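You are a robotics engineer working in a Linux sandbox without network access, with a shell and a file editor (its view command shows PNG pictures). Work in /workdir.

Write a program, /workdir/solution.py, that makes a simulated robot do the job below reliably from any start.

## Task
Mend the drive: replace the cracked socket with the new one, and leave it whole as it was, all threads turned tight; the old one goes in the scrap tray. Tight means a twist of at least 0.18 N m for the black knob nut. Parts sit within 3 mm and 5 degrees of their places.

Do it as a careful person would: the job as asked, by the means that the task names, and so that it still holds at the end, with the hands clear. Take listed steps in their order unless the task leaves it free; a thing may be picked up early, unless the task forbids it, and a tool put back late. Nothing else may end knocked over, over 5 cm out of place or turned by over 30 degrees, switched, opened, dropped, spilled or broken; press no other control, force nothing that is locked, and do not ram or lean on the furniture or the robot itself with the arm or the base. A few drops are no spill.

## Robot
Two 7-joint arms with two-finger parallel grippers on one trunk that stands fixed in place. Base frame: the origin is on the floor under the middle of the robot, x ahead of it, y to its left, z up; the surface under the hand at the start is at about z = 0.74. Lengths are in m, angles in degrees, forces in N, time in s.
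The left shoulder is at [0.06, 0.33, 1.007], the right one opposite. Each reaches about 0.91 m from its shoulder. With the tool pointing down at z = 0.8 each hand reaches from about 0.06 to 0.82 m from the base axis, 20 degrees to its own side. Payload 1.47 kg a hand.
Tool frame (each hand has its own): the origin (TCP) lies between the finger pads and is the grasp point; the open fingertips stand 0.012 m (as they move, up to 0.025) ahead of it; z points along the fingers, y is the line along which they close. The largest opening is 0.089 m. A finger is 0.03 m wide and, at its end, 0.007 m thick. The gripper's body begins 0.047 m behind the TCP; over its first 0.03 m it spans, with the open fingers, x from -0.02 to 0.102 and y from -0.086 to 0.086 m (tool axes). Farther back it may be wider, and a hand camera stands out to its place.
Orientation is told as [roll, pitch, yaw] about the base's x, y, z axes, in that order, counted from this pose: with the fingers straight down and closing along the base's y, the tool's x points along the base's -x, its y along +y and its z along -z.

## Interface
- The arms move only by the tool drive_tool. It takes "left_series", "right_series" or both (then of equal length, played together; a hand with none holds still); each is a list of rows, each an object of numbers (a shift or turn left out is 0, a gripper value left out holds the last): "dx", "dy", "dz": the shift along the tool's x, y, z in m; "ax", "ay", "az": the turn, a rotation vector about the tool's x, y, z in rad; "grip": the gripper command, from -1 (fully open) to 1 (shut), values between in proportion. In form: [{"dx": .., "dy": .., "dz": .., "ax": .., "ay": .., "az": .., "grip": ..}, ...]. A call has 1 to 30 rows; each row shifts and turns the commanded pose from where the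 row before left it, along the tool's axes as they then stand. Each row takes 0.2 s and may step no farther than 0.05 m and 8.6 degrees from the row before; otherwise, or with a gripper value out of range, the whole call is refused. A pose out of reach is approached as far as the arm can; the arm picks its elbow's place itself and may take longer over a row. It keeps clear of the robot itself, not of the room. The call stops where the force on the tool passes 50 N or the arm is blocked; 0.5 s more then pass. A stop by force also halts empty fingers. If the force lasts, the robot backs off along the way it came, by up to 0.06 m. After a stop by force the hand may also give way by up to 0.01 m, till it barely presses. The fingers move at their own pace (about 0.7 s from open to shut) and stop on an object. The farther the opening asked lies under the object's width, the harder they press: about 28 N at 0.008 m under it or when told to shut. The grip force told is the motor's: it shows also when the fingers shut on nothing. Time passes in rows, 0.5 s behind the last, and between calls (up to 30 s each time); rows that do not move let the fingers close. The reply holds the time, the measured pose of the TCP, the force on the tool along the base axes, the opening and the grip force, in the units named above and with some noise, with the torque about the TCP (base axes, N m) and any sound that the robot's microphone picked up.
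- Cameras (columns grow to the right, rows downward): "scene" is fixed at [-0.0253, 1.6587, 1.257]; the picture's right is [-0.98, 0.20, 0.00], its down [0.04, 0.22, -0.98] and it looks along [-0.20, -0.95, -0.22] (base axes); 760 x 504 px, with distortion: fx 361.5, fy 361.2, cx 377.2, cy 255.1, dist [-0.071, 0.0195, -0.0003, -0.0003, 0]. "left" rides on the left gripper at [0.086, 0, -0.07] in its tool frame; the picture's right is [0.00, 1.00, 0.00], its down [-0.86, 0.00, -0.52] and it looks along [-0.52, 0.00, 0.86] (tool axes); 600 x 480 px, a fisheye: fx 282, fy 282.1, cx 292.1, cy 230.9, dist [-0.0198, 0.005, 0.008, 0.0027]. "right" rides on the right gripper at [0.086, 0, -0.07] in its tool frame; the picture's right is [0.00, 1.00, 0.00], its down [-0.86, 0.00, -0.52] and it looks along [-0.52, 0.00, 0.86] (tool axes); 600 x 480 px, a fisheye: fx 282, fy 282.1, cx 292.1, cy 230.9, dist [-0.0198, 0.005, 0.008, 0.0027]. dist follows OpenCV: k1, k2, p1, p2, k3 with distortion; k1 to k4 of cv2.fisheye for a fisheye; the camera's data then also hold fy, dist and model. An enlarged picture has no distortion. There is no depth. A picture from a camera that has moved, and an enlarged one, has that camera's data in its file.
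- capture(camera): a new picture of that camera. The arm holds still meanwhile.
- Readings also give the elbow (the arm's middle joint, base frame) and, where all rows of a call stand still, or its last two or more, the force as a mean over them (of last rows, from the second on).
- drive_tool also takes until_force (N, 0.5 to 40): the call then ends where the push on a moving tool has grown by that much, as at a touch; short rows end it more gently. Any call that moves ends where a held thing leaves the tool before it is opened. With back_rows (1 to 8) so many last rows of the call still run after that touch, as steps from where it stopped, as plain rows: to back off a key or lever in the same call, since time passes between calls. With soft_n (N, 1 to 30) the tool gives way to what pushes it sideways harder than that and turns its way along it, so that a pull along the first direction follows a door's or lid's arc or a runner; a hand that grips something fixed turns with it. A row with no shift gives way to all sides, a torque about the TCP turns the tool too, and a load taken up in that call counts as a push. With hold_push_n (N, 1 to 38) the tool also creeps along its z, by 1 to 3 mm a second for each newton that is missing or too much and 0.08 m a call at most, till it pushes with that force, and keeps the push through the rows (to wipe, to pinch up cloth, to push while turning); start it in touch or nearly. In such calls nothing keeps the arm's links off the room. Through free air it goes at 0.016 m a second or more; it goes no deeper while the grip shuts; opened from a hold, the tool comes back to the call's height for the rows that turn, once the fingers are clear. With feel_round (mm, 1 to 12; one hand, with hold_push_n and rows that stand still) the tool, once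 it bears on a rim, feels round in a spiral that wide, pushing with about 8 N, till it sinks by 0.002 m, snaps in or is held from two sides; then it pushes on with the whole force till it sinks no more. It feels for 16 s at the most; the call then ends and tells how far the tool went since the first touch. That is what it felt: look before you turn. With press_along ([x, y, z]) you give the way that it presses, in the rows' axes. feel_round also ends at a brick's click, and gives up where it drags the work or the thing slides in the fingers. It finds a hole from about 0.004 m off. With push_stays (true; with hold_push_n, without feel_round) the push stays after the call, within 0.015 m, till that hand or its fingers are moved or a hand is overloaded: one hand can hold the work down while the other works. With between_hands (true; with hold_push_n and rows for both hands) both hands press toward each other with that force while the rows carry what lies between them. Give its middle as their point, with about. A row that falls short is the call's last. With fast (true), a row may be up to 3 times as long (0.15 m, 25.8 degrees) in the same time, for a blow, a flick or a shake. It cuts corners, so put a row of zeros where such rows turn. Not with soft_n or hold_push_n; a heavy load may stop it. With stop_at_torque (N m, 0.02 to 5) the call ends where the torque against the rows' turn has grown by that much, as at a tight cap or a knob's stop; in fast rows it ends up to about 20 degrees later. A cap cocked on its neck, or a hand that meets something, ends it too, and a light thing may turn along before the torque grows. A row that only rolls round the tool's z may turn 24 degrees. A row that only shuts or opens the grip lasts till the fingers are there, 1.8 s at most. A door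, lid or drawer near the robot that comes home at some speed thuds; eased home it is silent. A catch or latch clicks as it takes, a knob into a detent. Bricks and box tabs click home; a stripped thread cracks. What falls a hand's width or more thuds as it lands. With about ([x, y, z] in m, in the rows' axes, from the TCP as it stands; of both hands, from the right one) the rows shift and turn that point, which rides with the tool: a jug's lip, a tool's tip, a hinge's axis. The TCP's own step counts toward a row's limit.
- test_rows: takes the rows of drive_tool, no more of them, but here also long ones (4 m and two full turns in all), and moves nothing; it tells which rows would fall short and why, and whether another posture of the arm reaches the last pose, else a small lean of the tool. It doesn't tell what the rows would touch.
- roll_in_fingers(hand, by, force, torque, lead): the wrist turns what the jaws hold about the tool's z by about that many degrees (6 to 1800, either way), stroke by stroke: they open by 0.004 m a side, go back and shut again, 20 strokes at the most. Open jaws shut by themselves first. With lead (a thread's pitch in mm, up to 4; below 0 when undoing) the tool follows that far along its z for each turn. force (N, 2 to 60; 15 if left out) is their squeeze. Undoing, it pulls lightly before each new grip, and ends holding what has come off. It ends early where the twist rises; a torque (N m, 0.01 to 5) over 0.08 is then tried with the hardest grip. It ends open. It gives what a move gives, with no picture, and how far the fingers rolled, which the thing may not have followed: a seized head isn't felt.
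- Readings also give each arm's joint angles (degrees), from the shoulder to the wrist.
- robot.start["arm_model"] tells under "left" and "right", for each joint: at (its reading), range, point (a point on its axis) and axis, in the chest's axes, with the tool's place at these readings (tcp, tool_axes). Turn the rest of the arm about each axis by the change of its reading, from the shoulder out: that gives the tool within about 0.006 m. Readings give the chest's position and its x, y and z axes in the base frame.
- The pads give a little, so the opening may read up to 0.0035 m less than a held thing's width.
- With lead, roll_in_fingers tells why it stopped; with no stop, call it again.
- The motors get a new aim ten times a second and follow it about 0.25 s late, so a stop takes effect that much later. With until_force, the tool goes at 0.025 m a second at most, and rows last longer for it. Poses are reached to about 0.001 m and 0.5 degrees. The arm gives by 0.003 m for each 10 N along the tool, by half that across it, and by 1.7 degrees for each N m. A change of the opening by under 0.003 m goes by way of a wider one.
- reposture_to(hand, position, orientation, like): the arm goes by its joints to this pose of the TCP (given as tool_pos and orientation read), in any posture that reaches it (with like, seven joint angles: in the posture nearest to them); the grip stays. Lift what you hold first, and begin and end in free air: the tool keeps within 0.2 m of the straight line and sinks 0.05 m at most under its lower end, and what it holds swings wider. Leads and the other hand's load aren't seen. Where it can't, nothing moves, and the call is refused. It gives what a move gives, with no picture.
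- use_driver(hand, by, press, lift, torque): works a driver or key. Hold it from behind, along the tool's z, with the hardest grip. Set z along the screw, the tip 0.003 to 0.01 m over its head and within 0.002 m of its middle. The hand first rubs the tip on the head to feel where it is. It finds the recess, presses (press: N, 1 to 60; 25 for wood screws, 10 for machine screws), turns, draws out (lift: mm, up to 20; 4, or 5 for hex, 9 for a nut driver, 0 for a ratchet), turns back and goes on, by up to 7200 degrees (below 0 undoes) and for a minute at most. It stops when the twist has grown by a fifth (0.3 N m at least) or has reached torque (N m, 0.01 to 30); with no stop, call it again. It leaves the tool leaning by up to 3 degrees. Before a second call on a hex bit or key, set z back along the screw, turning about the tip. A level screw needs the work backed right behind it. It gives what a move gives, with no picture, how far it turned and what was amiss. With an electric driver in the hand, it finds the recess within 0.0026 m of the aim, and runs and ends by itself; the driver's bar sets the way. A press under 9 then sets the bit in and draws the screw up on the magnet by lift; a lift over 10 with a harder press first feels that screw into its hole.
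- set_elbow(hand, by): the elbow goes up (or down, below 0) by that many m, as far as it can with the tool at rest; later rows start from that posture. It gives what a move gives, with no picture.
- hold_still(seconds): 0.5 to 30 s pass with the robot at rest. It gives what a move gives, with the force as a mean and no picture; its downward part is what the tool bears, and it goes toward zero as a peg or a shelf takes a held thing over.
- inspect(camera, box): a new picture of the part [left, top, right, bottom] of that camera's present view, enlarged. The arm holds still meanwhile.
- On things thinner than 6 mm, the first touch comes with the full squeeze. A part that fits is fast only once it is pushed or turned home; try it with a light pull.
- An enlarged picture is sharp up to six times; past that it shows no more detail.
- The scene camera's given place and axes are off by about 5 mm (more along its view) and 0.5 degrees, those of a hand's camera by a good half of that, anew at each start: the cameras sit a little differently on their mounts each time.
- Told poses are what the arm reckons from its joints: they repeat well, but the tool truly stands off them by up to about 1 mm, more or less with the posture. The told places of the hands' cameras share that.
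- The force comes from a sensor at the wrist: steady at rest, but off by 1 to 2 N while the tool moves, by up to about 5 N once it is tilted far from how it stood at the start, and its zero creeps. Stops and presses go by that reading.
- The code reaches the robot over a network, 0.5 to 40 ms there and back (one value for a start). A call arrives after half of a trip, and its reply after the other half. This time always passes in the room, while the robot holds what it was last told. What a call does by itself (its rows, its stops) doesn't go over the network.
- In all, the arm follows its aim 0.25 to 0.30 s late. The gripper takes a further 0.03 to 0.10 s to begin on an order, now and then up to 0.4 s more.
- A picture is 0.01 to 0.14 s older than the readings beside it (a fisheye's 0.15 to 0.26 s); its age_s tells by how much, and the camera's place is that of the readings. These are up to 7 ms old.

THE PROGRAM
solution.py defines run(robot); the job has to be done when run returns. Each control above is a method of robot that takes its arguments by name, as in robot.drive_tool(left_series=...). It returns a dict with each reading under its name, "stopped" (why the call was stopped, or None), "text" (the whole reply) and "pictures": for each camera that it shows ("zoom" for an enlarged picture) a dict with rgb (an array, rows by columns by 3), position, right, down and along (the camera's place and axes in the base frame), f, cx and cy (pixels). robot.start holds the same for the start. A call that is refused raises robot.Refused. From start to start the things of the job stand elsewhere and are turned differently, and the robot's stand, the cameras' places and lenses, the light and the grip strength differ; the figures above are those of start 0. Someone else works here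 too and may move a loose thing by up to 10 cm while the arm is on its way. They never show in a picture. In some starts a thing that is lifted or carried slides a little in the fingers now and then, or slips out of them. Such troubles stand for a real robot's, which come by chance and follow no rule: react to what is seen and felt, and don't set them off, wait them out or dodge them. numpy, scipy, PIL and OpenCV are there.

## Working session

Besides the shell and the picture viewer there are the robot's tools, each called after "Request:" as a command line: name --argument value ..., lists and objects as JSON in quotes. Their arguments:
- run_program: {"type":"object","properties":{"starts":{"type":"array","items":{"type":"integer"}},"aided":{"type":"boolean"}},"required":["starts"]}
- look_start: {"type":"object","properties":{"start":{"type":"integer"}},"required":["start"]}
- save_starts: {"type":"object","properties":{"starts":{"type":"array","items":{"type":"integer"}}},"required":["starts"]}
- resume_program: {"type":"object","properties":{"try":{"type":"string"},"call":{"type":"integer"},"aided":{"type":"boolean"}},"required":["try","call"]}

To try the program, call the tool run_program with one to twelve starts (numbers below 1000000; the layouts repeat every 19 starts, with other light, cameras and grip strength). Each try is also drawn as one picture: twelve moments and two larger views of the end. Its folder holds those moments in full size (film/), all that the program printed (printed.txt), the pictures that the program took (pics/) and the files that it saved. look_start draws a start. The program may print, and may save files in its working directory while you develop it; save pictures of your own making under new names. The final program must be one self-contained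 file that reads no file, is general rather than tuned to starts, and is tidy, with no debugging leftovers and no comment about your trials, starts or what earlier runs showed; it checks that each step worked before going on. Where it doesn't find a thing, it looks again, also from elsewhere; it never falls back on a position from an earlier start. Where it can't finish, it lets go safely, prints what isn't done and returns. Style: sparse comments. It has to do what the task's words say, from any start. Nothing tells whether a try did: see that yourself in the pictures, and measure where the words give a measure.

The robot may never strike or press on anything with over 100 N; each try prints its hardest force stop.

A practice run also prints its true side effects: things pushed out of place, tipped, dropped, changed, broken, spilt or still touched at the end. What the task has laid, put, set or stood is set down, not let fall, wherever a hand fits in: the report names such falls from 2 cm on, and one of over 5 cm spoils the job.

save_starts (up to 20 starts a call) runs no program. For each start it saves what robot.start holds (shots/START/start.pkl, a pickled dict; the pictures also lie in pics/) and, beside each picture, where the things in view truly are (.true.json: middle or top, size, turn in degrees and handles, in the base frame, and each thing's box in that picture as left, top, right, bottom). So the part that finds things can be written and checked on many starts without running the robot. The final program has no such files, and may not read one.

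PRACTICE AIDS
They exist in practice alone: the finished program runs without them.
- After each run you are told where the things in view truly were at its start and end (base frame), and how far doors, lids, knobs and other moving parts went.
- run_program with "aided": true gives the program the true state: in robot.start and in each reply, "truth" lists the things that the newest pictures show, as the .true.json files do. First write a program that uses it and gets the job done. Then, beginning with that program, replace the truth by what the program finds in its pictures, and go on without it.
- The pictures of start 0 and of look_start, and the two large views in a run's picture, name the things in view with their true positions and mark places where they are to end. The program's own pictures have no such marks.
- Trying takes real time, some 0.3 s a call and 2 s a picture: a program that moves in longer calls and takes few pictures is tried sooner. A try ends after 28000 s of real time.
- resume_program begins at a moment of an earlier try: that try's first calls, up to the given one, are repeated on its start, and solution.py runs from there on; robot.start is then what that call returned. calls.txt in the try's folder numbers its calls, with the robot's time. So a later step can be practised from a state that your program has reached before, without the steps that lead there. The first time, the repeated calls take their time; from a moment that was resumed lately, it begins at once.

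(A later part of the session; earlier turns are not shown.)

```bash
cd /workdir && cat src/i_job.py
```

```text
# ---------------------------------------------------------------- the job

LOOK_DISTANCE = 0.07
PITCH, TIGHT = 1 * MM, 0.3


class Strokes:
    """Turns a nut on its stud, stroke by stroke; angles count anticlockwise from above."""

    def __init__(self, arm, nut, opening):
        """The fingers are round the nut, whose pose is given in the base frame."""
        self.arm, self.start, self.opening, self.turned = arm, arm.pose, opening, 0.0
        self.nut = inv(self.start) @ nut
        straight = lean_of(self.start) < 2
        self.axis = -UP if straight else self.nut[:3, 2]
        self.stroke, self.step = (180, 22.5) if straight else (90, 8.2)
        self.about = apply(self.nut, 0.014 * UP)

    def winding(self, degrees, step=90):
        count = max(1, int(np.ceil(abs(degrees) / min(step, self.step))))
        return [row(np.r_[0, 0, 0, self.axis * np.radians(degrees / count)])] * count

    def rising(self, height):
        return [row(np.r_[self.axis * height, 0, 0, 0])]

    def play(self, rows, **options):
        return self.arm.drive(rows, about=self.about.tolist(), **options)

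    def wind(self, way):
        """One stroke, giving way to the stud. Tells whether it ran freely."""
        if way > 0:
            return self.play([grip_row(0)] + self.winding(self.stroke) + [STILL] * 2, soft_n=1)
        return self.play([grip_row(0)] + self.winding(-self.stroke, 12) + [STILL] * 2, soft_n=1, stop_at_torque=0.1)

    def holds_on(self):
        """Pull lightly. Tells whether the thread holds the nut; if not, it stays lifted."""
        height = self.arm.pose[2, 3]
        self.play(self.rising(0.004) + [STILL] * 2)
        if self.arm.pose[2, 3] - height > 0.0018:
            return False
        self.play(self.rising(-0.004))
        return True

    def swung(self, way):
        angle = way * yaw_of(self.arm.pose @ inv(self.start))
        return way * ((angle + 60) % 360 - 60)

    def regrip(self, way):
        """Open and go back to the start of the stroke, at the height that the nut has reached."""
        angle = self.swung(way)
        self.turned += angle
        self.play([grip_row(self.opening)] + self.winding(-angle) + self.rising(PITCH * angle / 360) + [STILL])
        self.arm.settle(raised(self.start, PITCH * self.turned / 360))

    def twist(self):
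        return self.arm.read("moment")[2] - np.cross(self.arm.pose[:3, :3] @ self.about, self.arm.read("wrist_force"))[2]

    def tighten(self):
        """Turn on in small steps. Tells whether the twist has reached the tight value."""
        idle = self.twist()
        self.arm.grip(0)
        for _ in range(20):
            self.play(self.winding(-3))
            if self.twist() - idle > TIGHT:
                return True
        return False


class Job(Scene):
    def steps(self):
        yield "find the drive, the new socket and the scrap tray", self.survey
        for part in self.covers:
            yield f"take off the {part.name}", partial(self.carry, part, None, None)
        yield "put the cracked socket in the scrap tray", partial(self.carry, self.old, self.tray_places, self.scrap)
        for part in [self.new] + self.covers[::-1]:
            yield f"fit the {part.name}", partial(self.carry, part, self.seat_places, self.install)

    # Planning

    def clear(self, tool, opening, part, on_drive):
        hand = hand_shape(round(opening / MM), True)
        margins = {self.drive: -0.001 if on_drive else 0.0015, self.tray: 0.006}
        return self.bench.headroom(apply(tool, hand.skin)) > 0.0005 and all(
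            gap(body.shape, body.T, hand, tool) > margins.get(body, 0.003) for body in self.bodies(part))

    def stations(self, part, T, tool, way):
        """The tool's poses for working on the part at T; on a stud they span a stroke that way round."""
        stroke = 0 if not part.threaded else 180 if lean_of(T @ tool) < 2 else 90
        return [T @ flat(0, 0, 0, angle) @ tool for angle in np.linspace(0, way * stroke, 3 if way * stroke else 1)]

    def deliveries(self, arm, part, hold, places):
        """The places to which this hold can bring the part, easiest first, each as (strain, place, the tool's poses)."""
        to_seat, options = places == self.seat_places, []
        for T in places(part):
            if lean_of(T @ hold.tool) < (22 if to_seat else 33):
                tools = self.stations(part, T, hold.tool, -to_seat)
                options.append((max(arm.strain(tool, not part.held) for tool in tools), T, tools))
        return sorted((option for option in options if option[0] < np.inf), key=lambda option: option[0])

    def best_place(self, arm, part, hold, places):
        return next((T for _, T, tools in self.deliveries(arm, part, hold, places)[:12]
                     if all(self.clear(tool, hold.opening, part, places == self.seat_places) for tool in tools)), None)

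    def plan(self, part, places=None, way=1):
        """An arm and a hold that take the part to one of the places or, without any, to the bench."""
        seated, options = self.seated(part), []
        for hold, arm in product(part.holds(), self.arms):
            tools = self.stations(part, part.T, hold.tool, way * seated)
            cost = hold.cost + max(map(arm.strain, tools)) + 100 * (arm is not self.main)
            if cost < np.inf and places:
                cost += min((strain for strain, *_ in self.deliveries(arm, part, hold, places)), default=np.inf)
            elif cost < np.inf and not seated:
                cost += 3 * part.attitude(hold.tool, hold.opening)[0]
            options.append((cost, arm, hold, tools))
        for cost, arm, hold, tools in sorted(options, key=lambda option: option[0]):
            if (cost < np.inf and gap(part.shape, np.eye(4), hand_shape(round(hold.opening / MM), True), hold.tool) > 0
                    and all(self.clear(tool, hold.opening, part, seated) for tool in tools + [backed(tools[0], 0.03)])
                    and (not places or self.best_place(arm, part, hold, places) is not None)):
                return arm, hold
        return None

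    def seat_places(self, part):
        seat = levelled(self.drive.T @ part.seat)
        return [seat @ flat(0, 0, 0, yaw) for yaw in (range(0, 360, 20) if part.threaded else [0])]

    def tray_places(self, part):
        down = -(self.holder(part).pose @ part.T if part.held else part.T)[2, :3]
        rest = part.shape.resting(min(part.rests(), key=lambda R: angle_between(-R[2], down)))
        rest = shifted(rest, -apply(rest, part.shape.middle) * [1, 1, 0])
        return [flat(*self.tray.T[:2, 3], BENCH + 0.004, yaw_of(self.tray.T) + yaw) @ rest for yaw in range(0, 360, 15)]

    def holder(self, part):
        return next(arm for arm in self.arms if arm.load is part)

    def parking_place(self, arm, places):
        """A bare place on the bench for the load: near by, and such that it can go on from there to the places."""
        part, tool, bench = arm.load, inv(arm.load.T), self.bench
        rest = part.attitude(tool, arm.hold.opening)[1]
        tall, tipped = np.ptp(apply(rest, part.shape.corners)[:, 2]) > 0.06, lean_of(rest @ tool) > 35
        room = bench.room([(body, (0.11 if tall else 0.03) if body in (self.new, self.tray) else 0.0) for body in self.bodies(part)])
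        spots = np.stack(np.meshgrid(bench.XS[::3], bench.YS[::3]), -1).reshape(-1, 2)
        taker = self.nearest_arm(self.tray.T[:3, 3]) if places == self.tray_places else self.main
        for user in (arm, taker):
            spots = spots[np.abs(np.linalg.norm(spots - user.shoulder[:2], axis=1) - 0.47) < 0.2]
        here, options = arm.pose @ part.T, []
        for swing in range(-180, 180, 15 if tipped else 30):
            T = flat(0, 0, BENCH, yaw_of(here @ inv(rest)) + swing) @ rest
            free = room[bench.cells(spots[:, None] + apply(T, part.shape.skin[::5])[:, :2])].min(1)
            costs = (np.linalg.norm(spots - here[:2, 3], axis=1) + abs(swing) / 1500 - 8 * np.minimum(free, 0.08 if tipped else 0.055)
                     - 2 * np.minimum(bench.edge[bench.cells(spots)], 0.12))
            usable = ((costs[k], shifted(T, (*spots[k], 0))) for k in np.argsort(costs)[:400] if free[k] > 0.015)
            strained = ((cost, arm.strain(T @ tool), T) for cost, T in usable)
            options += islice(((cost + strain / 400, T) for cost, strain, T in strained if strain < 68), 0, 40, 4)
        feasible = (T for _, T in sorted(options, key=lambda option: option[0]) if self.clear(T @ tool, arm.hold.opening, part, False))
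        first = None
        for T in islice(feasible, 25):
            trial = copy(part)
            trial.held, trial.T = False, T
            if not places or tilt_of(T) > 3 or self.plan(trial, places):
                return T
            first = T if first is None else first
        if first is None:
            raise Trouble(f"there is no room on the bench for the {part.name}")
        return first

    # Handling

    def carry(self, part, places, deliver):
        """Deliver a part to one of the places, or without any to the bench, whatever befalls it on the way."""
        if part.fixed:
            self.set_fixed(part, False)
        upset = False
        for _ in range(14):
            try:
                if upset:
                    self.recover(places)
                upset = False
                for body in (self.drive, self.tray):
                    if body.lost:
                        self.hunt(body, 0.2, 0.3)
                if part.lost and not self.locate(part):
                    break
                if not places and self.on_bench(part):
                    return
                arm, hold = (places and self.plan(part, places)) or self.plan(part) or (None, None)
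                if arm is None and part is self.old and self.over(self.tray, part, -0.015):
                    return
                if arm is None:
                    part.lost = True
                    raise Trouble("no hand can get at it")
                self.pick(arm, part, hold)
                place = self.best_place(arm, part, hold._replace(tool=inv(part.T)), places) if places else None
                if place is not None:
                    return deliver(arm, part, place)
                self.park(arm, places)
            except (Trouble, self.robot.Refused) as trouble:
                print(f"{part.name}: {trouble}")
                upset = True
        raise Trouble(f"the {part.name} could not be moved")

    def recover(self, places=None):
        """After a mishap: put down what is still held, and draw the hands back."""
        for arm in self.arms:
            if arm.load:
                arm.feel(arm.within_reach(raised(arm.pose, 0.015)), force=15)
                self.park(arm, places)
            elif arm.pose[2, 3] < TRAVEL_HEIGHT - 0.02:
                if arm.read("grip_force") > 3:
                    arm.grip(arm.width + 0.009)
                arm.move(arm.within_reach(backed(arm.pose, 0.03)), pace=0.015)
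                arm.move(*arm.way_up(arm.pose, TRAVEL_HEIGHT))

    def reach_for(self, arm, part, hold):
        """Bring the open fingers round a part, looking on the way and again on arrival."""
        self.call_up(arm)
        arm.travel(arm.within_reach(backed(part.T @ hold.tool, LOOK_DISTANCE)))
        arm.grip(hold.opening)
        self.measure_part(arm, part)
        before, target = part.T, part.T @ hold.tool
        if not arm.feel(arm.within_reach(backed(target, 0.035)), target):
            part.lost = True
            raise Trouble("the fingers met something on the way to it")
        self.measure(arm, {part: ON_DRIVE}, part.corners(), (3, 1.5, 1))
        self.confirm(part, before, 0.4, 0.004)
        part.T = shifted(before, (part.T[:3, 3] - before[:3, 3]) * [1, 1, 0])
        arm.settle(part.T @ hold.tool)

    def pick(self, arm, part, hold):
        self.reach_for(arm, part, hold)
        seated = self.seated(part)
        if seated and part.threaded:
            self.unscrew(arm, part, hold)
        arm.grip(0)
        if abs(arm.width - hold.width) > 0.006:
            part.lost = True
            raise Trouble("the fingers missed it")
        arm.take(part, hold)
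        start = arm.pose
        if not arm.feel(arm.within_reach(raised(start, 0.01 + (part.guided if seated else 0.005))), force=15):
            arm.feel(start, force=15)
            self.release(arm, lost=True)
            raise Trouble("it does not come loose")
        if not self.measure_held(arm):
            raise Trouble("it does not sit in the fingers as it should")

    def unscrew(self, arm, nut, hold):
        strokes = Strokes(arm, nut.T, hold.opening)
        while strokes.turned < 9 * 360:
            strokes.wind(1)
            if not strokes.holds_on():
                nut.T = arm.pose @ strokes.nut
                return
            strokes.regrip(1)
            nut.T = raised(nut.T, PITCH * strokes.stroke / 360)
        raise Trouble("it does not come off its thread")

    def convey(self, arm, target):
        """Carry the load, just clear of all that is in the way, until it hovers over the target."""
        skyline = self.bench.skyline(self.bodies(arm.load))
        points = np.vstack([hand_shape(round(arm.width / MM), True).skin, apply(arm.load.T, arm.load.shape.skin)])
        poses = arm.crossing(target)
        needed = [T[2, 3] + (skyline[self.bench.cells(apply(T, points))] - apply(T, points)[:, 2]).max() for T in poses]
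        heights = [min(max(needed[max(0, k - 1):k + 2]), BENCH + 0.29) for k in range(len(poses))]
        poses = [arm.within_reach(raised(T, height - T[2, 3])) for T, height in zip(poses, heights)]
        arm.move(*arm.way_up(arm.pose, heights[0]), *poses[1:], pace=0.04)

    def lower(self, arm, target):
        """Come down on the target from wherever the hand hovers. Tells whether the way was free."""
        return arm.feel(*arm.way_up(target, arm.pose[2, 3])[::-1], target)

    def release(self, arm, lost=False):
        part, tool = arm.load, arm.pose
        arm.leave(lost)
        arm.grip(arm.hold.opening)
        arm.move(*(arm.within_reach(backed(tool, distance)) for distance in (0.025, LOOK_DISTANCE)), pace=0.015)

    def set_down(self, arm, place, seen=True):
        """Lower the load until it stands, and let go. A load that is tipped is let go just over the bench."""
        part = arm.load
        target, tipped = place @ inv(part.T), lean_of(place @ inv(part.T)) > 35
        if not self.lower(arm, raised(target, 0.005)):
            if arm.pose[2, 3] - target[2, 3] > (0.012 if seen else 0.05):
                self.bench.bare &= ~self.bench.under(apply(place, part.shape.corners))
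                raise Trouble("something is in the way where it is to be put down")
        elif arm.feel(raised(target, -0.001 if tipped else -0.02), force=3, pace=0.002) and not tipped:
            raise Trouble("it found nothing to stand on")
        self.release(arm, lost=not seen or min(angle_between(R[2], place[2, :3]) for R in part.rests()) > 5)

    def park(self, arm, places):
        part = arm.load
        place = self.parking_place(arm, places)
        self.convey(arm, place @ inv(part.T))
        self.set_down(arm, place, self.measure_held(arm))
        if not part.lost:
            self.measure_part(arm, part)

    def scrap(self, arm, part, place):
        before = self.tray.T
        self.convey(arm, place @ inv(part.T))
        seen = self.measure_held(arm, [self.tray.corners()], {self.tray: ON_BENCH})
        self.confirm(self.tray, before, 0.3, 0.01)
        self.set_down(arm, shifted(place, (self.tray.T[:3, 3] - before[:3, 3]) * [1, 1, 0]), seen)
        before = self.tray.T
        self.measure(arm, {self.tray: ON_BENCH, part: ANYHOW}, self.tray.corners())
        self.confirm(self.tray, before, 0.3, 0.01)
        self.confirm(part, part.T, 0.3, 1)
        part.lost = False

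    def install(self, arm, part, place):
        seat = inv(levelled(self.drive.T)) @ place

        def aim(height):
            return raised(levelled(self.drive.T) @ seat, height) @ inv(part.T)

        def sight():
            before = self.drive.T
            seen = self.measure_held(arm, [apply(before @ seat @ inv(part.T), part.corners(1.3))], {self.drive: ON_BENCH})
            self.confirm(self.drive, before, 0.45, 0.02)
            if not seen or arm.strain(aim(0), False) == np.inf or not self.clear(aim(0), arm.width, part, True):
                raise Trouble("it has slid in the fingers")

        self.convey(arm, aim(0))
        sight()
        for attempt in range(4):
            if not self.lower(arm, aim(part.guided + 0.004)):
                raise Trouble("something is in the way of its seat")
            sight()
            arm.settle(aim(part.guided + 0.003))
            if self.start_thread(arm, aim(part.guided - 0.004)) if part.threaded else self.push_home(arm, aim(0), attempt > 0):
                break
            arm.feel(raised(arm.pose, aim(part.guided + 0.004)[2, 3] - arm.pose[2, 3]), force=15)
        else:
            raise Trouble("it does not go in")
        self.release(arm)
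        self.measure_part(arm, part)
        if part.threaded:
            self.screw_down(part)
        off = inv(self.drive.T @ part.seat) @ part.T
        if np.hypot(*off[:2, 3]) > 0.0025 or abs(off[2, 3]) > 0.0025 or (abs(yaw_of(off)) > 3 and not part.threaded):
            raise Trouble("it does not sit right")
        self.set_fixed(part, True)

    def push_home(self, arm, home, search):
        arm.feel(raised(home, -0.004), force=8, pace=0.002)
        if search and arm.pose[2, 3] - home[2, 3] > 0.003:
            arm.drive([STILL] * 3, hold_push_n=10, feel_round=2.5, press_along=(-arm.pose[2, :3]).tolist())
        if arm.pose[2, 3] - home[2, 3] > 0.004:
            return False
        arm.feel(raised(arm.pose, -0.008), force=12, pace=0.001)
        return arm.pose[2, 3] - home[2, 3] < 0.0027

    def start_thread(self, arm, on_stud):
        """Set the held nut on its stud and turn it until the thread holds it."""
        strokes = Strokes(arm, arm.pose @ arm.load.T, arm.hold.opening)
        arm.feel(on_stud, force=3, pace=0.001)
        for _ in range(3):
            strokes.play(strokes.rising(-0.001) + strokes.winding(-strokes.stroke, 12) + strokes.rising(0.002), stop_at_torque=0.1)
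            if strokes.holds_on():
                return True
            strokes.play(strokes.winding(-strokes.swung(-1)) + strokes.rising(-0.005))
        return False

    def screw_down(self, nut):
        arm, hold = self.plan(nut, way=-1) or (None, None)
        if arm is None:
            raise Trouble("no hand can turn it")
        self.reach_for(arm, nut, hold)
        strokes, high = Strokes(arm, nut.T, hold.opening), nut.T
        while strokes.turned > -9 * 360:
            free = strokes.wind(-1)
            strokes.regrip(-1)
            nut.T = raised(high, PITCH * strokes.turned / 360)
            if not free:
                if strokes.tighten():
                    arm.take(nut, hold)
                    self.release(arm)
                    return self.measure_part(arm, nut)
                strokes.regrip(-1)
        raise Trouble("it does not turn tight")


def run(robot):
    job = Job(robot)
    steps = list(job.steps())
    for done, (name, step) in enumerate(steps):
        try:
            step()
        except (Trouble, robot.Refused) as trouble:
            print(f"Stopped: {trouble}. Not done: " + "; ".join(name for name, _ in steps[done:]) + ".")
            break
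    else:
        print("The drive is mended.")
    for _ in range(4):
        try:
            job.recover()
            for arm in job.arms:
                arm.rest()
            return
        except (Trouble, robot.Refused) as trouble:
            print(f"Clearing the hands: {trouble}")
```

```bash
cd /workdir && cat src/h_scene.py src/e_find.py
```

```text
# ---------------------------------------------------------------- what is where

ON_BENCH = spread((4, 4, 1), (0.3, 0.3, 5))
ON_DRIVE = spread(2, (1, 1, 3))
ANYHOW = spread(3, 5)
IN_HAND = spread((2, 0.7, 2), (0.7, 2, 1.5))


class Scene:
    """The things on the bench, and the looking that keeps track of them."""

    def __init__(self, robot):
        self.robot, readings = robot, dict(robot.start)
        self.arms = [Arm(robot, side, readings) for side in ("left", "right")]
        self.main = self.arms[0]
        self.parts = drive_parts()
        *self.covers, self.old, self.new = self.parts
        self.frame = frame_shape()
        self.drive = Body("drive", self.frame, flat(0.6, 0, BENCH), "dull")
        self.tray = Body("scrap tray", tray_shape(), flat(0.55, 0, BENCH), "red", 2)
        self.new.T, self.new.lost, self.tray.lost = self.tray.T, True, True
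        self.set_fixed(self.new, False)

    def set_fixed(self, part, fixed):
        """Count a part into the drive's shape, or let it be a body of its own."""
        if fixed:
            part.offset = inv(self.drive.T @ part.seat) @ part.T
        elif not part.lost:
            part.T = self.drive.T @ part.seat @ part.offset
        part.fixed = fixed
        self.drive.shape = joined([(self.frame, np.eye(4))] + [(p.shape, p.seat @ p.offset) for p in self.parts if p.fixed])

    def bodies(self, but=None):
        return [body for body in [self.drive, self.tray] + [part for part in self.parts if not part.fixed]
                if body is not but and not body.lost]

    def seated(self, part):
        """Whether a part is on its seat or on the way into it."""
        off = inv(self.drive.T @ part.seat) @ part.T
        return np.hypot(*off[:2, 3]) < 0.005 and -0.004 < off[2, 3] < part.guided + 0.003 and tilt_of(off) < 8

    def over(self, body, part, margin=0.0):
        """Whether the part's middle is within the body's outline as seen from above."""
        middle, corners = apply(inv(body.T) @ part.T, part.shape.middle)[:2], body.shape.corners[:, :2]
        return (corners.min(0) - margin < middle).all() and (middle < corners.max(0) + margin).all()

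    def on_bench(self, part):
        return part.corners()[:, 2].min() < BENCH + 0.004 and not any(self.over(body, part) for body in (self.drive, self.tray))

    def survey(self):
        views = [arm.wide for arm in self.arms]
        self.hunt(self.drive, 0.4, 0.3, views)
        self.main = min(self.arms, key=lambda arm: np.linalg.norm(arm.shoulder - self.drive.T[:3, 3]))
        views += self.call_up(self.main)
        for body in (self.tray, self.new):
            self.hunt(body, 0.5, 0.25, views)
        self.bench = BenchMap(views, self.bodies())

    def make_way(self, arm):
        for other in self.arms:
            if other is not arm:
                other.rest()

    def call_up(self, arm):
        """Clear the way for an arm. The first time, find out how its camera sits, by views all round the drive."""
        self.make_way(arm)
        if arm.calibrated:
            return []
        views = []
        for roll, lean in ((-140, 0), (-50, -18), (40, 8), (135, -15)):
            R = arm.upright(self.drive.T[:3, 3], roll)[:3, :3] @ turn(Y, lean)
            aim = self.drive.T[:3, 3] + R @ (0.05, 0, -0.17)
            arm.travel(arm.within_reach(pose((*aim[:2], TRAVEL_HEIGHT + 0.02), R)))
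            views.append(arm.look())
        for _ in range(2):
            self.drive.T = flat(*self.drive.T[:2, 3], BENCH, yaw_of(self.drive.T))
            fit(views, {self.drive: spread((8, 8, 0.1), (0.05, 0.05, 3))}, self.bodies(), (8, 5, 3, 2, 1), calibrate=True)
            if self.drive.match > 0.5:
                arm.calibrated = True
                return views
            arm.mount[:] = 0
            self.hunt(self.drive, 0.15, 0.3, views[-1:])
        raise Trouble("the drive does not look as it should")

    def nearest_arm(self, point):
        return min(self.arms, key=lambda arm: np.linalg.norm(arm.shoulder - point) - 0.12 * arm.calibrated)

    def view_from(self, arm, point, height, roll, points=None):
        """A picture from beside and above a point."""
        if arm.width < 0.07:
            arm.grip(0.075)
        tool = arm.upright((*point[:2], height), roll)
        arm.travel(arm.within_reach(shifted(tool, 0.02 * tool[:3, 0])))
        return arm.look(points)

    def views_round(self, point, height, roll, points=None):
        arm = self.nearest_arm(point)
        self.call_up(arm)
        rolls = sorted((roll - 115, roll, roll + 115), reverse=bool(arm.roll(arm.pose) > 0))
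        return [self.view_from(arm, point, height, roll, points) for roll in rolls]

    def hunt(self, body, radius, least, views=()):
        """Find a body that stands upright on the bench, in the given views or else in new ones from all round."""
        centre, others = body.T[:3, 3], self.bodies(body)
        detours = [((0, 0), 100), ((0, -0.5), -100), ((0, 0.5), 100), ((0.4, -0.3), 0), ((-0.4, 0), -140)]
        while not (views and find(views, body, others, centre, radius, least)):
            if not detours:
                raise Trouble(f"the {body.name} is nowhere to be seen")
            offset, roll = detours.pop(0)
            spot = centre + radius * np.r_[offset, 0]
            arm = self.nearest_arm(spot)
            self.make_way(arm)
            views = [self.view_from(arm, spot, TRAVEL_HEIGHT + 0.04, roll)]
        body.lost = False

    def locate(self, part):
        """Find a part that has slipped or been moved, however it lies. Tells whether it was found."""
        before, others = part.T, self.bodies(part)
        for offset, roll in (((0, 0), 0), ((0, 0), 30), ((0, 0.3), 0), ((0, -0.3), 0), ((0.2, 0), -30)):
            centre = np.r_[before[:2, 3] + offset, BENCH + 0.03]
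            views = self.views_round(centre, TRAVEL_HEIGHT + 0.04, roll)
            for spot in Search(views, part, others, self.bench, centre, 0.22).spots()[:2]:
                around = self.bench.under(spot + level(circle(0, 0, 0.09), 0))
                height = max(self.bench.skyline(others)[around].max(), spot[2] + part.shape.radius + 0.04) + 0.03
                frame = spot + np.array(list(product((-1, 1), repeat=3))) * (part.shape.radius + 0.008)
                views = self.views_round(spot, min(height, TRAVEL_HEIGHT), roll, frame)
                if Search(views, part, others, self.bench, spot, max(0.02, part.shape.radius / 2)).settle():
                    part.T = min((part.T @ twin for twin in part.twins()), key=lambda T: apart(before, T)[1])
                    part.lost = False
                    return True
        part.T = before
        return False

    def measure(self, arm, doubts, points, reaches=(5, 3, 1.5, 1)):
        view = arm.look(points)
        fit([view], doubts, self.bodies(), reaches)
        return view

    def confirm(self, body, before, least, within):
        if body.match < least or apart(before, body.T)[0] > within:
            body.T, body.lost = before, True
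            raise Trouble(f"the {body.name} is not where it was")

    def measure_part(self, arm, part, within=0.008):
        """Look closely at a part that is not in the hand, and at the drive too if it sits there."""
        before = part.T
        if self.seated(part):
            drive = self.drive.T
            view = arm.look(part.corners(1.4))
            if part.threaded:
                sweep([view], part, self.bodies(part), twists((0, 2, 1), (1, 2, 1), (5, 22, 3)), 0.5)
            fit([view], {self.drive: ON_BENCH, part: ON_DRIVE}, self.bodies(), (4, 2.5, 1.5, 1))
            self.confirm(self.drive, drive, 0.45, 0.02)
        else:
            self.measure(arm, {part: ON_BENCH if tilt_of(part.T) < 3 else ANYHOW}, part.corners())
        self.confirm(part, before, 0.4, within)
        if self.seated(part):
            part.T = levelled(part.T)
        elif tilt_of(part.T) < 3 and self.on_bench(part):
            part.T = flat(*part.T[:2, 3], BENCH, yaw_of(part.T))

    def measure_held(self, arm, beyond=(), doubts=None):
        """Find how the load sits in the fingers, in one picture with whatever else is to be measured."""
        part = arm.load
        before, others = part.T, self.bodies(part)
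        view = self.measure(arm, {part: IN_HAND, **(doubts or {})}, np.vstack([apply(arm.pose, part.corners()), *beyond]), (3, 2, 1.2, 1))
        if part.match < 0.6 or apart(before, part.T)[0] > 0.002:
            results = [(part.match, part.T)]
            slides, rolls = twists((0, 12, 1.5), (2, 12, 1.5), (4, 24, 3)), twists((0, 2, 1), (1, 1, 1), (5, 24, 2))
            rolls[:, 3:] = rolls[:, 5:] * -arm.pose[2, :3]
            for grids in ((rolls,), (rolls, slides, rolls), (slides, rolls, slides)):
                part.T = before
                for grid in grids:
                    sweep([view], part, others, grid, 0.8, UP * 0.018)
                fit([view], {part: 2 * IN_HAND}, others, (3, 2, 1.2, 1))
                results.append((part.match, part.T))
            part.match, part.T = max(results, key=lambda result: result[0])
        if part.match < 0.4:
            part.T = before
        return part.match >= 0.4


# ---------------------------------------------------------------- finding things

def twists(*ranges):
    """A grid of twists. Each range is (axis 0 to 5, half its width, step), in millimetres or degrees."""
    steps = [np.arange(-round(half / step), round(half / step) + 1) * step for _, half, step in ranges]
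    grid = np.zeros((np.prod([len(values) for values in steps]), 6))
    grid[:, [axis for axis, *_ in ranges]] = list(product(*steps))
    return grid * spread(1, 1)


def sweep(views, body, others, grid, blur, pivot=None):
    """Move the body by that twist of the grid which lays its outline best on the edges in the pictures."""
    pivot = apply(body.T, body.shape.middle) if pivot is None else pivot
    turns = Rotation.from_rotvec(grid[:, 3:]).as_matrix()
    turned, origins = turns @ body.T[:3, :3], turns @ (body.T[:3, 3] - pivot) + pivot + grid[:, :3]
    scores = np.zeros(len(grid))
    for view in views:
        points, tangents = view.outline(body, [body, *others])
        if len(points) < 5:
            continue
        some = slice(None, None, 1 + len(points) // 200)
        parent = view.tool if body.held else np.eye(4)
        places = apply(parent, points[some] @ turned.transpose(0, 2, 1) + origins[:, None])
        pixels, along, weights = view.strokes(places, tangents[some] @ (parent[:3, :3] @ turned).transpose(0, 2, 1))
        grain = sample(cv2.GaussianBlur(view.grain, (0, 0), max(0.5, blur * view.scale(places))), pixels)
        scores += (weights * agreement(grain, along[..., 0], along[..., 1])).sum(1) * some.step
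    best = np.argmax(scores - 1e-6 * np.linalg.norm(grid, axis=1))
    body.T = pose(origins[best], turned[best])


def layer(views, tint, xs, ys, z, bodies=()):
    """How much each cell of a level grid has the tint in every view that shows it; nan if none does."""
    cells = np.stack([*np.meshgrid(xs, ys, indexing="ij"), np.full((len(xs), len(ys)), z)], -1).reshape(-1, 3)
    values = np.full(len(cells), np.nan, np.float32)
    for view in views:
        shown = view.shows(cells, bodies)
        values[shown] = np.fmin(values[shown], sample(view.tints[tint], view.project(cells[shown])))
    return values.reshape(len(xs), len(ys))


def top_and_rim(shape, cell):
    """Points on the upper faces of a shape, and points on the ground just round it."""
    steps = np.arange(-shape.radius - 0.02, shape.radius + 0.02, cell)
    xy = np.stack(np.meshgrid(steps, steps), -1).reshape(-1, 2) + shape.middle[:2]
    tops, drawn = np.full(len(xy), -1.0), np.zeros(len(xy), bool)
    for solid in shape.solids:
        rising = solid.normals[:, 2] > 0.01
        z = ((solid.offsets - xy @ solid.normals[:, :2].T)[:, rising] / solid.normals[rising, 2]).min(1)
        higher = (solid.distance(np.c_[xy, z]) < 1e-6) & (z > tops)
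        tops[higher], drawn[higher] = z[higher], solid.drawn
    away = cv2.distanceTransform((tops < 0).astype(np.uint8).reshape(len(steps), -1), cv2.DIST_L2, 3).ravel() * cell
    top, rim = np.c_[xy, tops][drawn], level(xy[(away > 0.008) & (away < 0.019)], 0)
    shuffle = np.random.default_rng(0).permutation
    return shuffle(top)[:60], shuffle(rim)[:40]


def likely_poses(views, body, others, centre, radius):
    """The upright poses near centre at which the body's colour fills its outline and stops there, best first."""
    cell = float(np.clip(body.shape.radius / 16, 0.002, 0.006))
    pad, half = int((1.5 * body.shape.radius + 0.03) / cell), int(radius / cell)
    xs, ys = centre[:2, None] + np.arange(-half - pad, half + pad + 1) * cell

    @lru_cache(None)
    def tinted(height):
        return np.nan_to_num(layer(views, body.tints[0], xs, ys, BENCH + height, others), nan=0.3)

    def mean_under(points):
        corners = np.round(points[:, :2] / cell).astype(int) + pad
        return sum(tinted(round(z / 0.008) * 0.008)[i:i + 2 * half + 1, j:j + 2 * half + 1]
                   for (i, j), z in zip(corners, points[:, 2])) / len(points)

    top, rim = top_and_rim(body.shape, cell)
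    peaks, chosen = [], []
    for yaw in np.arange(0, 360 / body.fold, 7.5):
        scores = mean_under(top @ turn(UP, yaw).T) - 0.6 * mean_under(rim @ turn(UP, yaw).T)
        for i, j in zip(*np.nonzero((scores > 0.25) & (scores >= cv2.dilate(scores, np.ones((9, 9)))))):
            peaks.append((float(scores[i, j]), flat(xs[pad + i], ys[pad + j], BENCH, yaw)))
    for score, T in sorted(peaks, key=lambda peak: -peak[0])[:600]:
        if len(chosen) < 8 and all(distance > 0.5 * body.shape.radius or angle > 20
                                   for distance, angle in (apart(T, U) for _, U in chosen)):
            chosen.append((score, T))
    return chosen


def find(views, body, others, centre, radius, least):
    """Search for a body that stands upright on the bench near centre. Moves it there and tells if it was found."""
    size = body.shape.radius / MM
    step = max(1.5, size / 45)
    grid = twists((0, 4 * step, step), (1, 4 * step, step), (5, 9, float(np.degrees(step / size))))
    before, results = body.T, []
    for colour, T in likely_poses(views, body, others, centre, radius):
        body.T = T
        sweep(views, body, others, grid, step / 2)
        fit(views, {body: spread((5, 5, 1.5), (0.3, 0.3, 8))}, others, (2 * step, step, 1.0))
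        if body.match >= least:
            results.append((body.match + 0.5 * colour, body.match, body.T))
    _, body.match, body.T = max(results, key=lambda result: result[0], default=(0, 0.0, before))
    return bool(results)


class Evidence:
    """A view laid out on a level plane: where its colours speak for a body being there, and how its edges run."""

    def __init__(self, view, body, others, bench, centre, radius):
        self.eye, self.centre, self.blur = view.camera[:3, 3], centre, None
        self.cell = max(radius / 220, MM / view.scale(centre))
        self.half = int(radius / self.cell)
        steps = np.arange(-self.half, self.half + 1) * self.cell
        plane = centre + np.dstack([*np.meshgrid(steps, steps), np.zeros((len(steps), len(steps)))])
        pixels = view.project(plane)
        labels, heights = self.backdrop(view, others, bench, plane.reshape(-1, 3))
        shown, odds = view.covers(pixels).ravel() & (heights < self.eye[2] - 0.08), -np.inf
        for tinted in (sample(view.tints[tint], pixels).ravel() for tint in body.tints):
            # A colour counts for little over something that has much of it anyway.
            usual = np.bincount(labels, tinted * shown) / (np.bincount(labels, shown) + 1e-6)
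            usual = np.where(labels == 0, 0.8, np.clip(usual, 0.2, 0.8)[labels])
            odds = np.maximum(odds, tinted * np.log(0.8 / usual) + (1 - tinted) * np.log(0.2 / (1 - usual)))
        tone = cv2.GaussianBlur(view.tone, (0, 0), 0.4 * self.cell / MM * view.scale(centre))
        maps = np.c_[grain_of(sample(tone, pixels)).reshape(-1, 2), odds] * shown[:, None]
        self.maps = np.c_[maps, heights].reshape(len(steps), len(steps), 4).astype(np.float32)

    def backdrop(self, view, others, bench, points):
        """What each ray meets (0 something unknown, 1 the bare bench, then each solid), and at what height."""
        rays = points - self.eye
        nearest = (BENCH - self.eye[2]) / rays[:, 2]
        labels = bench.bare[bench.cells(self.eye + rays * nearest[:, None])].astype(int)
        for shape, T in [(view.hand, view.tool)] + [(body.shape, body.T) for body in others]:
            eye, local = apply(inv(T), self.eye), apply(inv(T), points)
            for label, solid in enumerate(shape.solids, labels.max() + 2):
                reach = solid.entry(eye, local)
                labels[reach < nearest], nearest = label, np.minimum(nearest, reach)
        return labels, self.eye[2] + rays[:, 2] * nearest

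    def read(self, points, blur):
        """Grain and odds at these points; nothing where they are hidden."""
        if blur != self.blur:
            sigma = max(0.6, blur / self.cell)
            blurred = cv2.GaussianBlur(self.maps, (0, 0), sigma)[..., :3] * np.float32([sigma, sigma, 1]) ** 0.5
            self.blur, self.blurred = blur, np.dstack([blurred, self.maps[..., 3]])
        rays, offset = points - np.float32(self.eye), np.float32((self.eye - self.centre) / self.cell)
        spots = offset[:2] + self.half - offset[2] * rays[..., :2] / np.minimum(rays[..., 2:], -0.01)
        values = sample(self.blurred, spots)
        return values[..., :3] * (points[..., 2:] + np.float32(1.5 * blur) > values[..., 3:])


class Search:
    """Looks for a body in any attitude, by breeding poses until they fit several views."""

    def __init__(self, views, body, others, bench, centre, radius):
        self.views, self.body, self.others, self.shape = views, body, others, body.shape
        self.random, self.coarse = np.random.default_rng(0), max(0.002, body.shape.radius / 12)
        self.pivot = self.shape.filling.mean(0)
        self.hull = self.shape.corners[ConvexHull(self.shape.corners).vertices] - self.pivot
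        span = 1.3 * radius + 1.5 * self.shape.radius + 0.02
        self.evidence = [Evidence(view, body, others, bench, centre, span) for view in views]
        self.ranked = self.breed(*self.first_guesses(self.seeds(bench, centre, radius)))

    def seeds(self, bench, centre, radius):
        """Places, on the bench or on things, that have the body's colour in the views."""
        spots = centre + self.random.uniform(-radius, radius, (200000, 3))
        cells = bench.cells(spots)
        spots[:, 2] = self.random.uniform(BENCH + 0.005, bench.skyline(self.others)[cells] + self.shape.radius / 3)
        spots = spots[(bench.heights[cells] == 0) & (bench.edge[cells] > 0) & (abs(spots[:, 2] - centre[2]) < radius)]
        spots = np.vstack([centre, spots])
        odds = sum(np.maximum(0, view.read(spots, self.coarse / 2)[:, 2]) for view in self.evidence)
        odds -= 2 * np.linalg.norm(spots - centre, axis=1)
        seeds = []
        for _ in range(40):
            seeds.append(spots[odds.argmax()])
            odds[np.linalg.norm(spots - seeds[-1], axis=1) < 2.5 * self.coarse] = -np.inf
        return np.array(seeds)

    def first_guesses(self, seeds):
        turns = [turn(UP, yaw) @ rest for rest in self.body.rests() for yaw in range(0, 360, 5)]
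        turns = np.tile([*turns, *Rotation.random(600, self.random).as_matrix()], (len(seeds), 1, 1))
        anchors = self.random.choice(self.shape.filling - self.pivot, len(turns))
        anchors *= self.random.choice([0, 0.7, 1], (len(turns), 1))
        return turns, seeds.repeat(len(turns) // len(seeds), 0) - (turns @ anchors[..., None])[..., 0]

    def rate(self, turns, places, blur, count):
        """How well these poses of the pivot fit the views, by the colour inside and by so many edge samples."""
        shape, some = self.shape, np.linspace(0, len(self.shape.points) - 1, count).astype(int)
        places[:, 2] = np.maximum(places[:, 2], BENCH - 0.002 - (turns[:, 2] @ self.hull.T).min(1))
        points = shape.points[some] - self.pivot
        inside, edges, tangents = ((vectors @ turns.transpose(0, 2, 1) + origins).astype(np.float32) for vectors, origins in
                                   ((shape.filling - self.pivot, places[:, None]), (points, places[:, None]), (shape.tangents[some], 0)))
        scores = 0
        for view in self.evidence:
            eyes, rays = ((view.eye - places)[:, None] @ turns)[:, 0], edges - np.float32(view.eye)
            first, second = (eyes @ side[some].T > (points * side[some]).sum(1) for side in (shape.first, shape.second))
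            shown = np.where(shape.crease[some], first | second, first != second)
            x, y = (tangents[..., k] - rays[..., k] * tangents[..., 2] / np.minimum(rays[..., 2], -0.01) for k in (0, 1))
            fits = agreement(view.read(edges, blur), x, y) / np.maximum(x * x + y * y, 0.7)
            scores += view.read(inside, blur)[..., 2].mean(1) + 5 * (fits * shown).sum(1) / (shown.sum(1) + 0.1 * count)
        return scores / len(self.evidence)

    def afloat(self, T):
        lowest = apply(T, self.shape.corners)[:, 2].min() - BENCH
        return min([lowest] + [gap(self.shape, T, other.shape, other.T) for other in self.others])

    def breed(self, turns, places):
        """Improve the best unlike poses on ever sharper pictures. Gives (score, pose) pairs, best first."""
        levers = np.sqrt(self.shape.filling.var(0).sum() - self.shape.filling.var(0))
        scores = np.concatenate([self.rate(turns[k:k + 3000], places[k:k + 3000], self.coarse, 100)
                                 for k in range(0, len(turns), 3000)])
        for blur, keep in zip(np.geomspace(self.coarse, 0.6 * MM, 6), (200, 120, 60, 30, 16, 10)):
            best, brood = [], min(3000 // keep, 100)
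            for _ in range(keep):
                best.append(scores.argmax())
                near = np.linalg.norm(places - places[best[-1]], axis=1) < 2 * blur + 0.002
                scores[near & ((turns * turns[best[-1]]).sum((1, 2)) > 2.85)] -= 1
            turns, places = turns[best], places[best]
            for step in (2.5, 2, 1.5, 1, 0.7, 0.5):
                chance = self.random.random((keep * brood, 6))
                kicks = self.random.normal(0, step * blur, chance.shape) * (chance < 0.5) / [1, 1, 1, *levers]
                kicks[:, 3:] += self.random.uniform(-np.pi, np.pi, (len(kicks), 3)) * (chance[:, 3:] > 0.94)
                kicks[::brood] = 0
                turns = turns.repeat(brood, 0) @ Rotation.from_rotvec(kicks[:, 3:]).as_matrix()
                places = places.repeat(brood, 0) + kicks[:, :3]
                scores = self.rate(turns, places, blur, 200)
                best = scores.reshape(keep, brood).argmax(1) + brood * np.arange(keep)
                turns, places, scores = turns[best], places[best], scores[best]
            poses = [pose(place - R @ self.pivot, R) for R, place in zip(turns, places)]
            if keep <= 60:
                scores -= [np.clip(80 * (self.afloat(T) - 0.001 - blur), 0, 0.6) for T in poses]
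        return [(scores[k], poses[k]) for k in np.argsort(-scores)]

    def spots(self):
        """Where the body may be, best first."""
        places = [apply(T, self.pivot) for _, T in self.ranked]
        return [place for k, place in enumerate(places)
                if all(np.linalg.norm(place - better) > self.shape.radius for better in places[:k])]

    def settle(self):
        """Put the body at that one of the best poses whose edges fit best. Tells whether they fit well."""
        body, results = self.body, []
        for score, body.T in self.ranked[:5]:
            fit(self.views, {body: spread(3, 5)}, self.others, (2.5, 1.5))
            T, matches = body.T, []
            for view in self.views:
                fit([view], {body: spread(1, 1)}, self.others, (1.5, 1))
                matches.append(body.match)
                body.T = T
            results.append((np.mean(sorted(matches)[1:]), score, T))
        body.match, score, body.T = max(results, key=lambda result: result[0] + 0.3 * result[1] + 0.04 * result[2][2, 2])
        return body.match > 0.5 and score > 0.9
```

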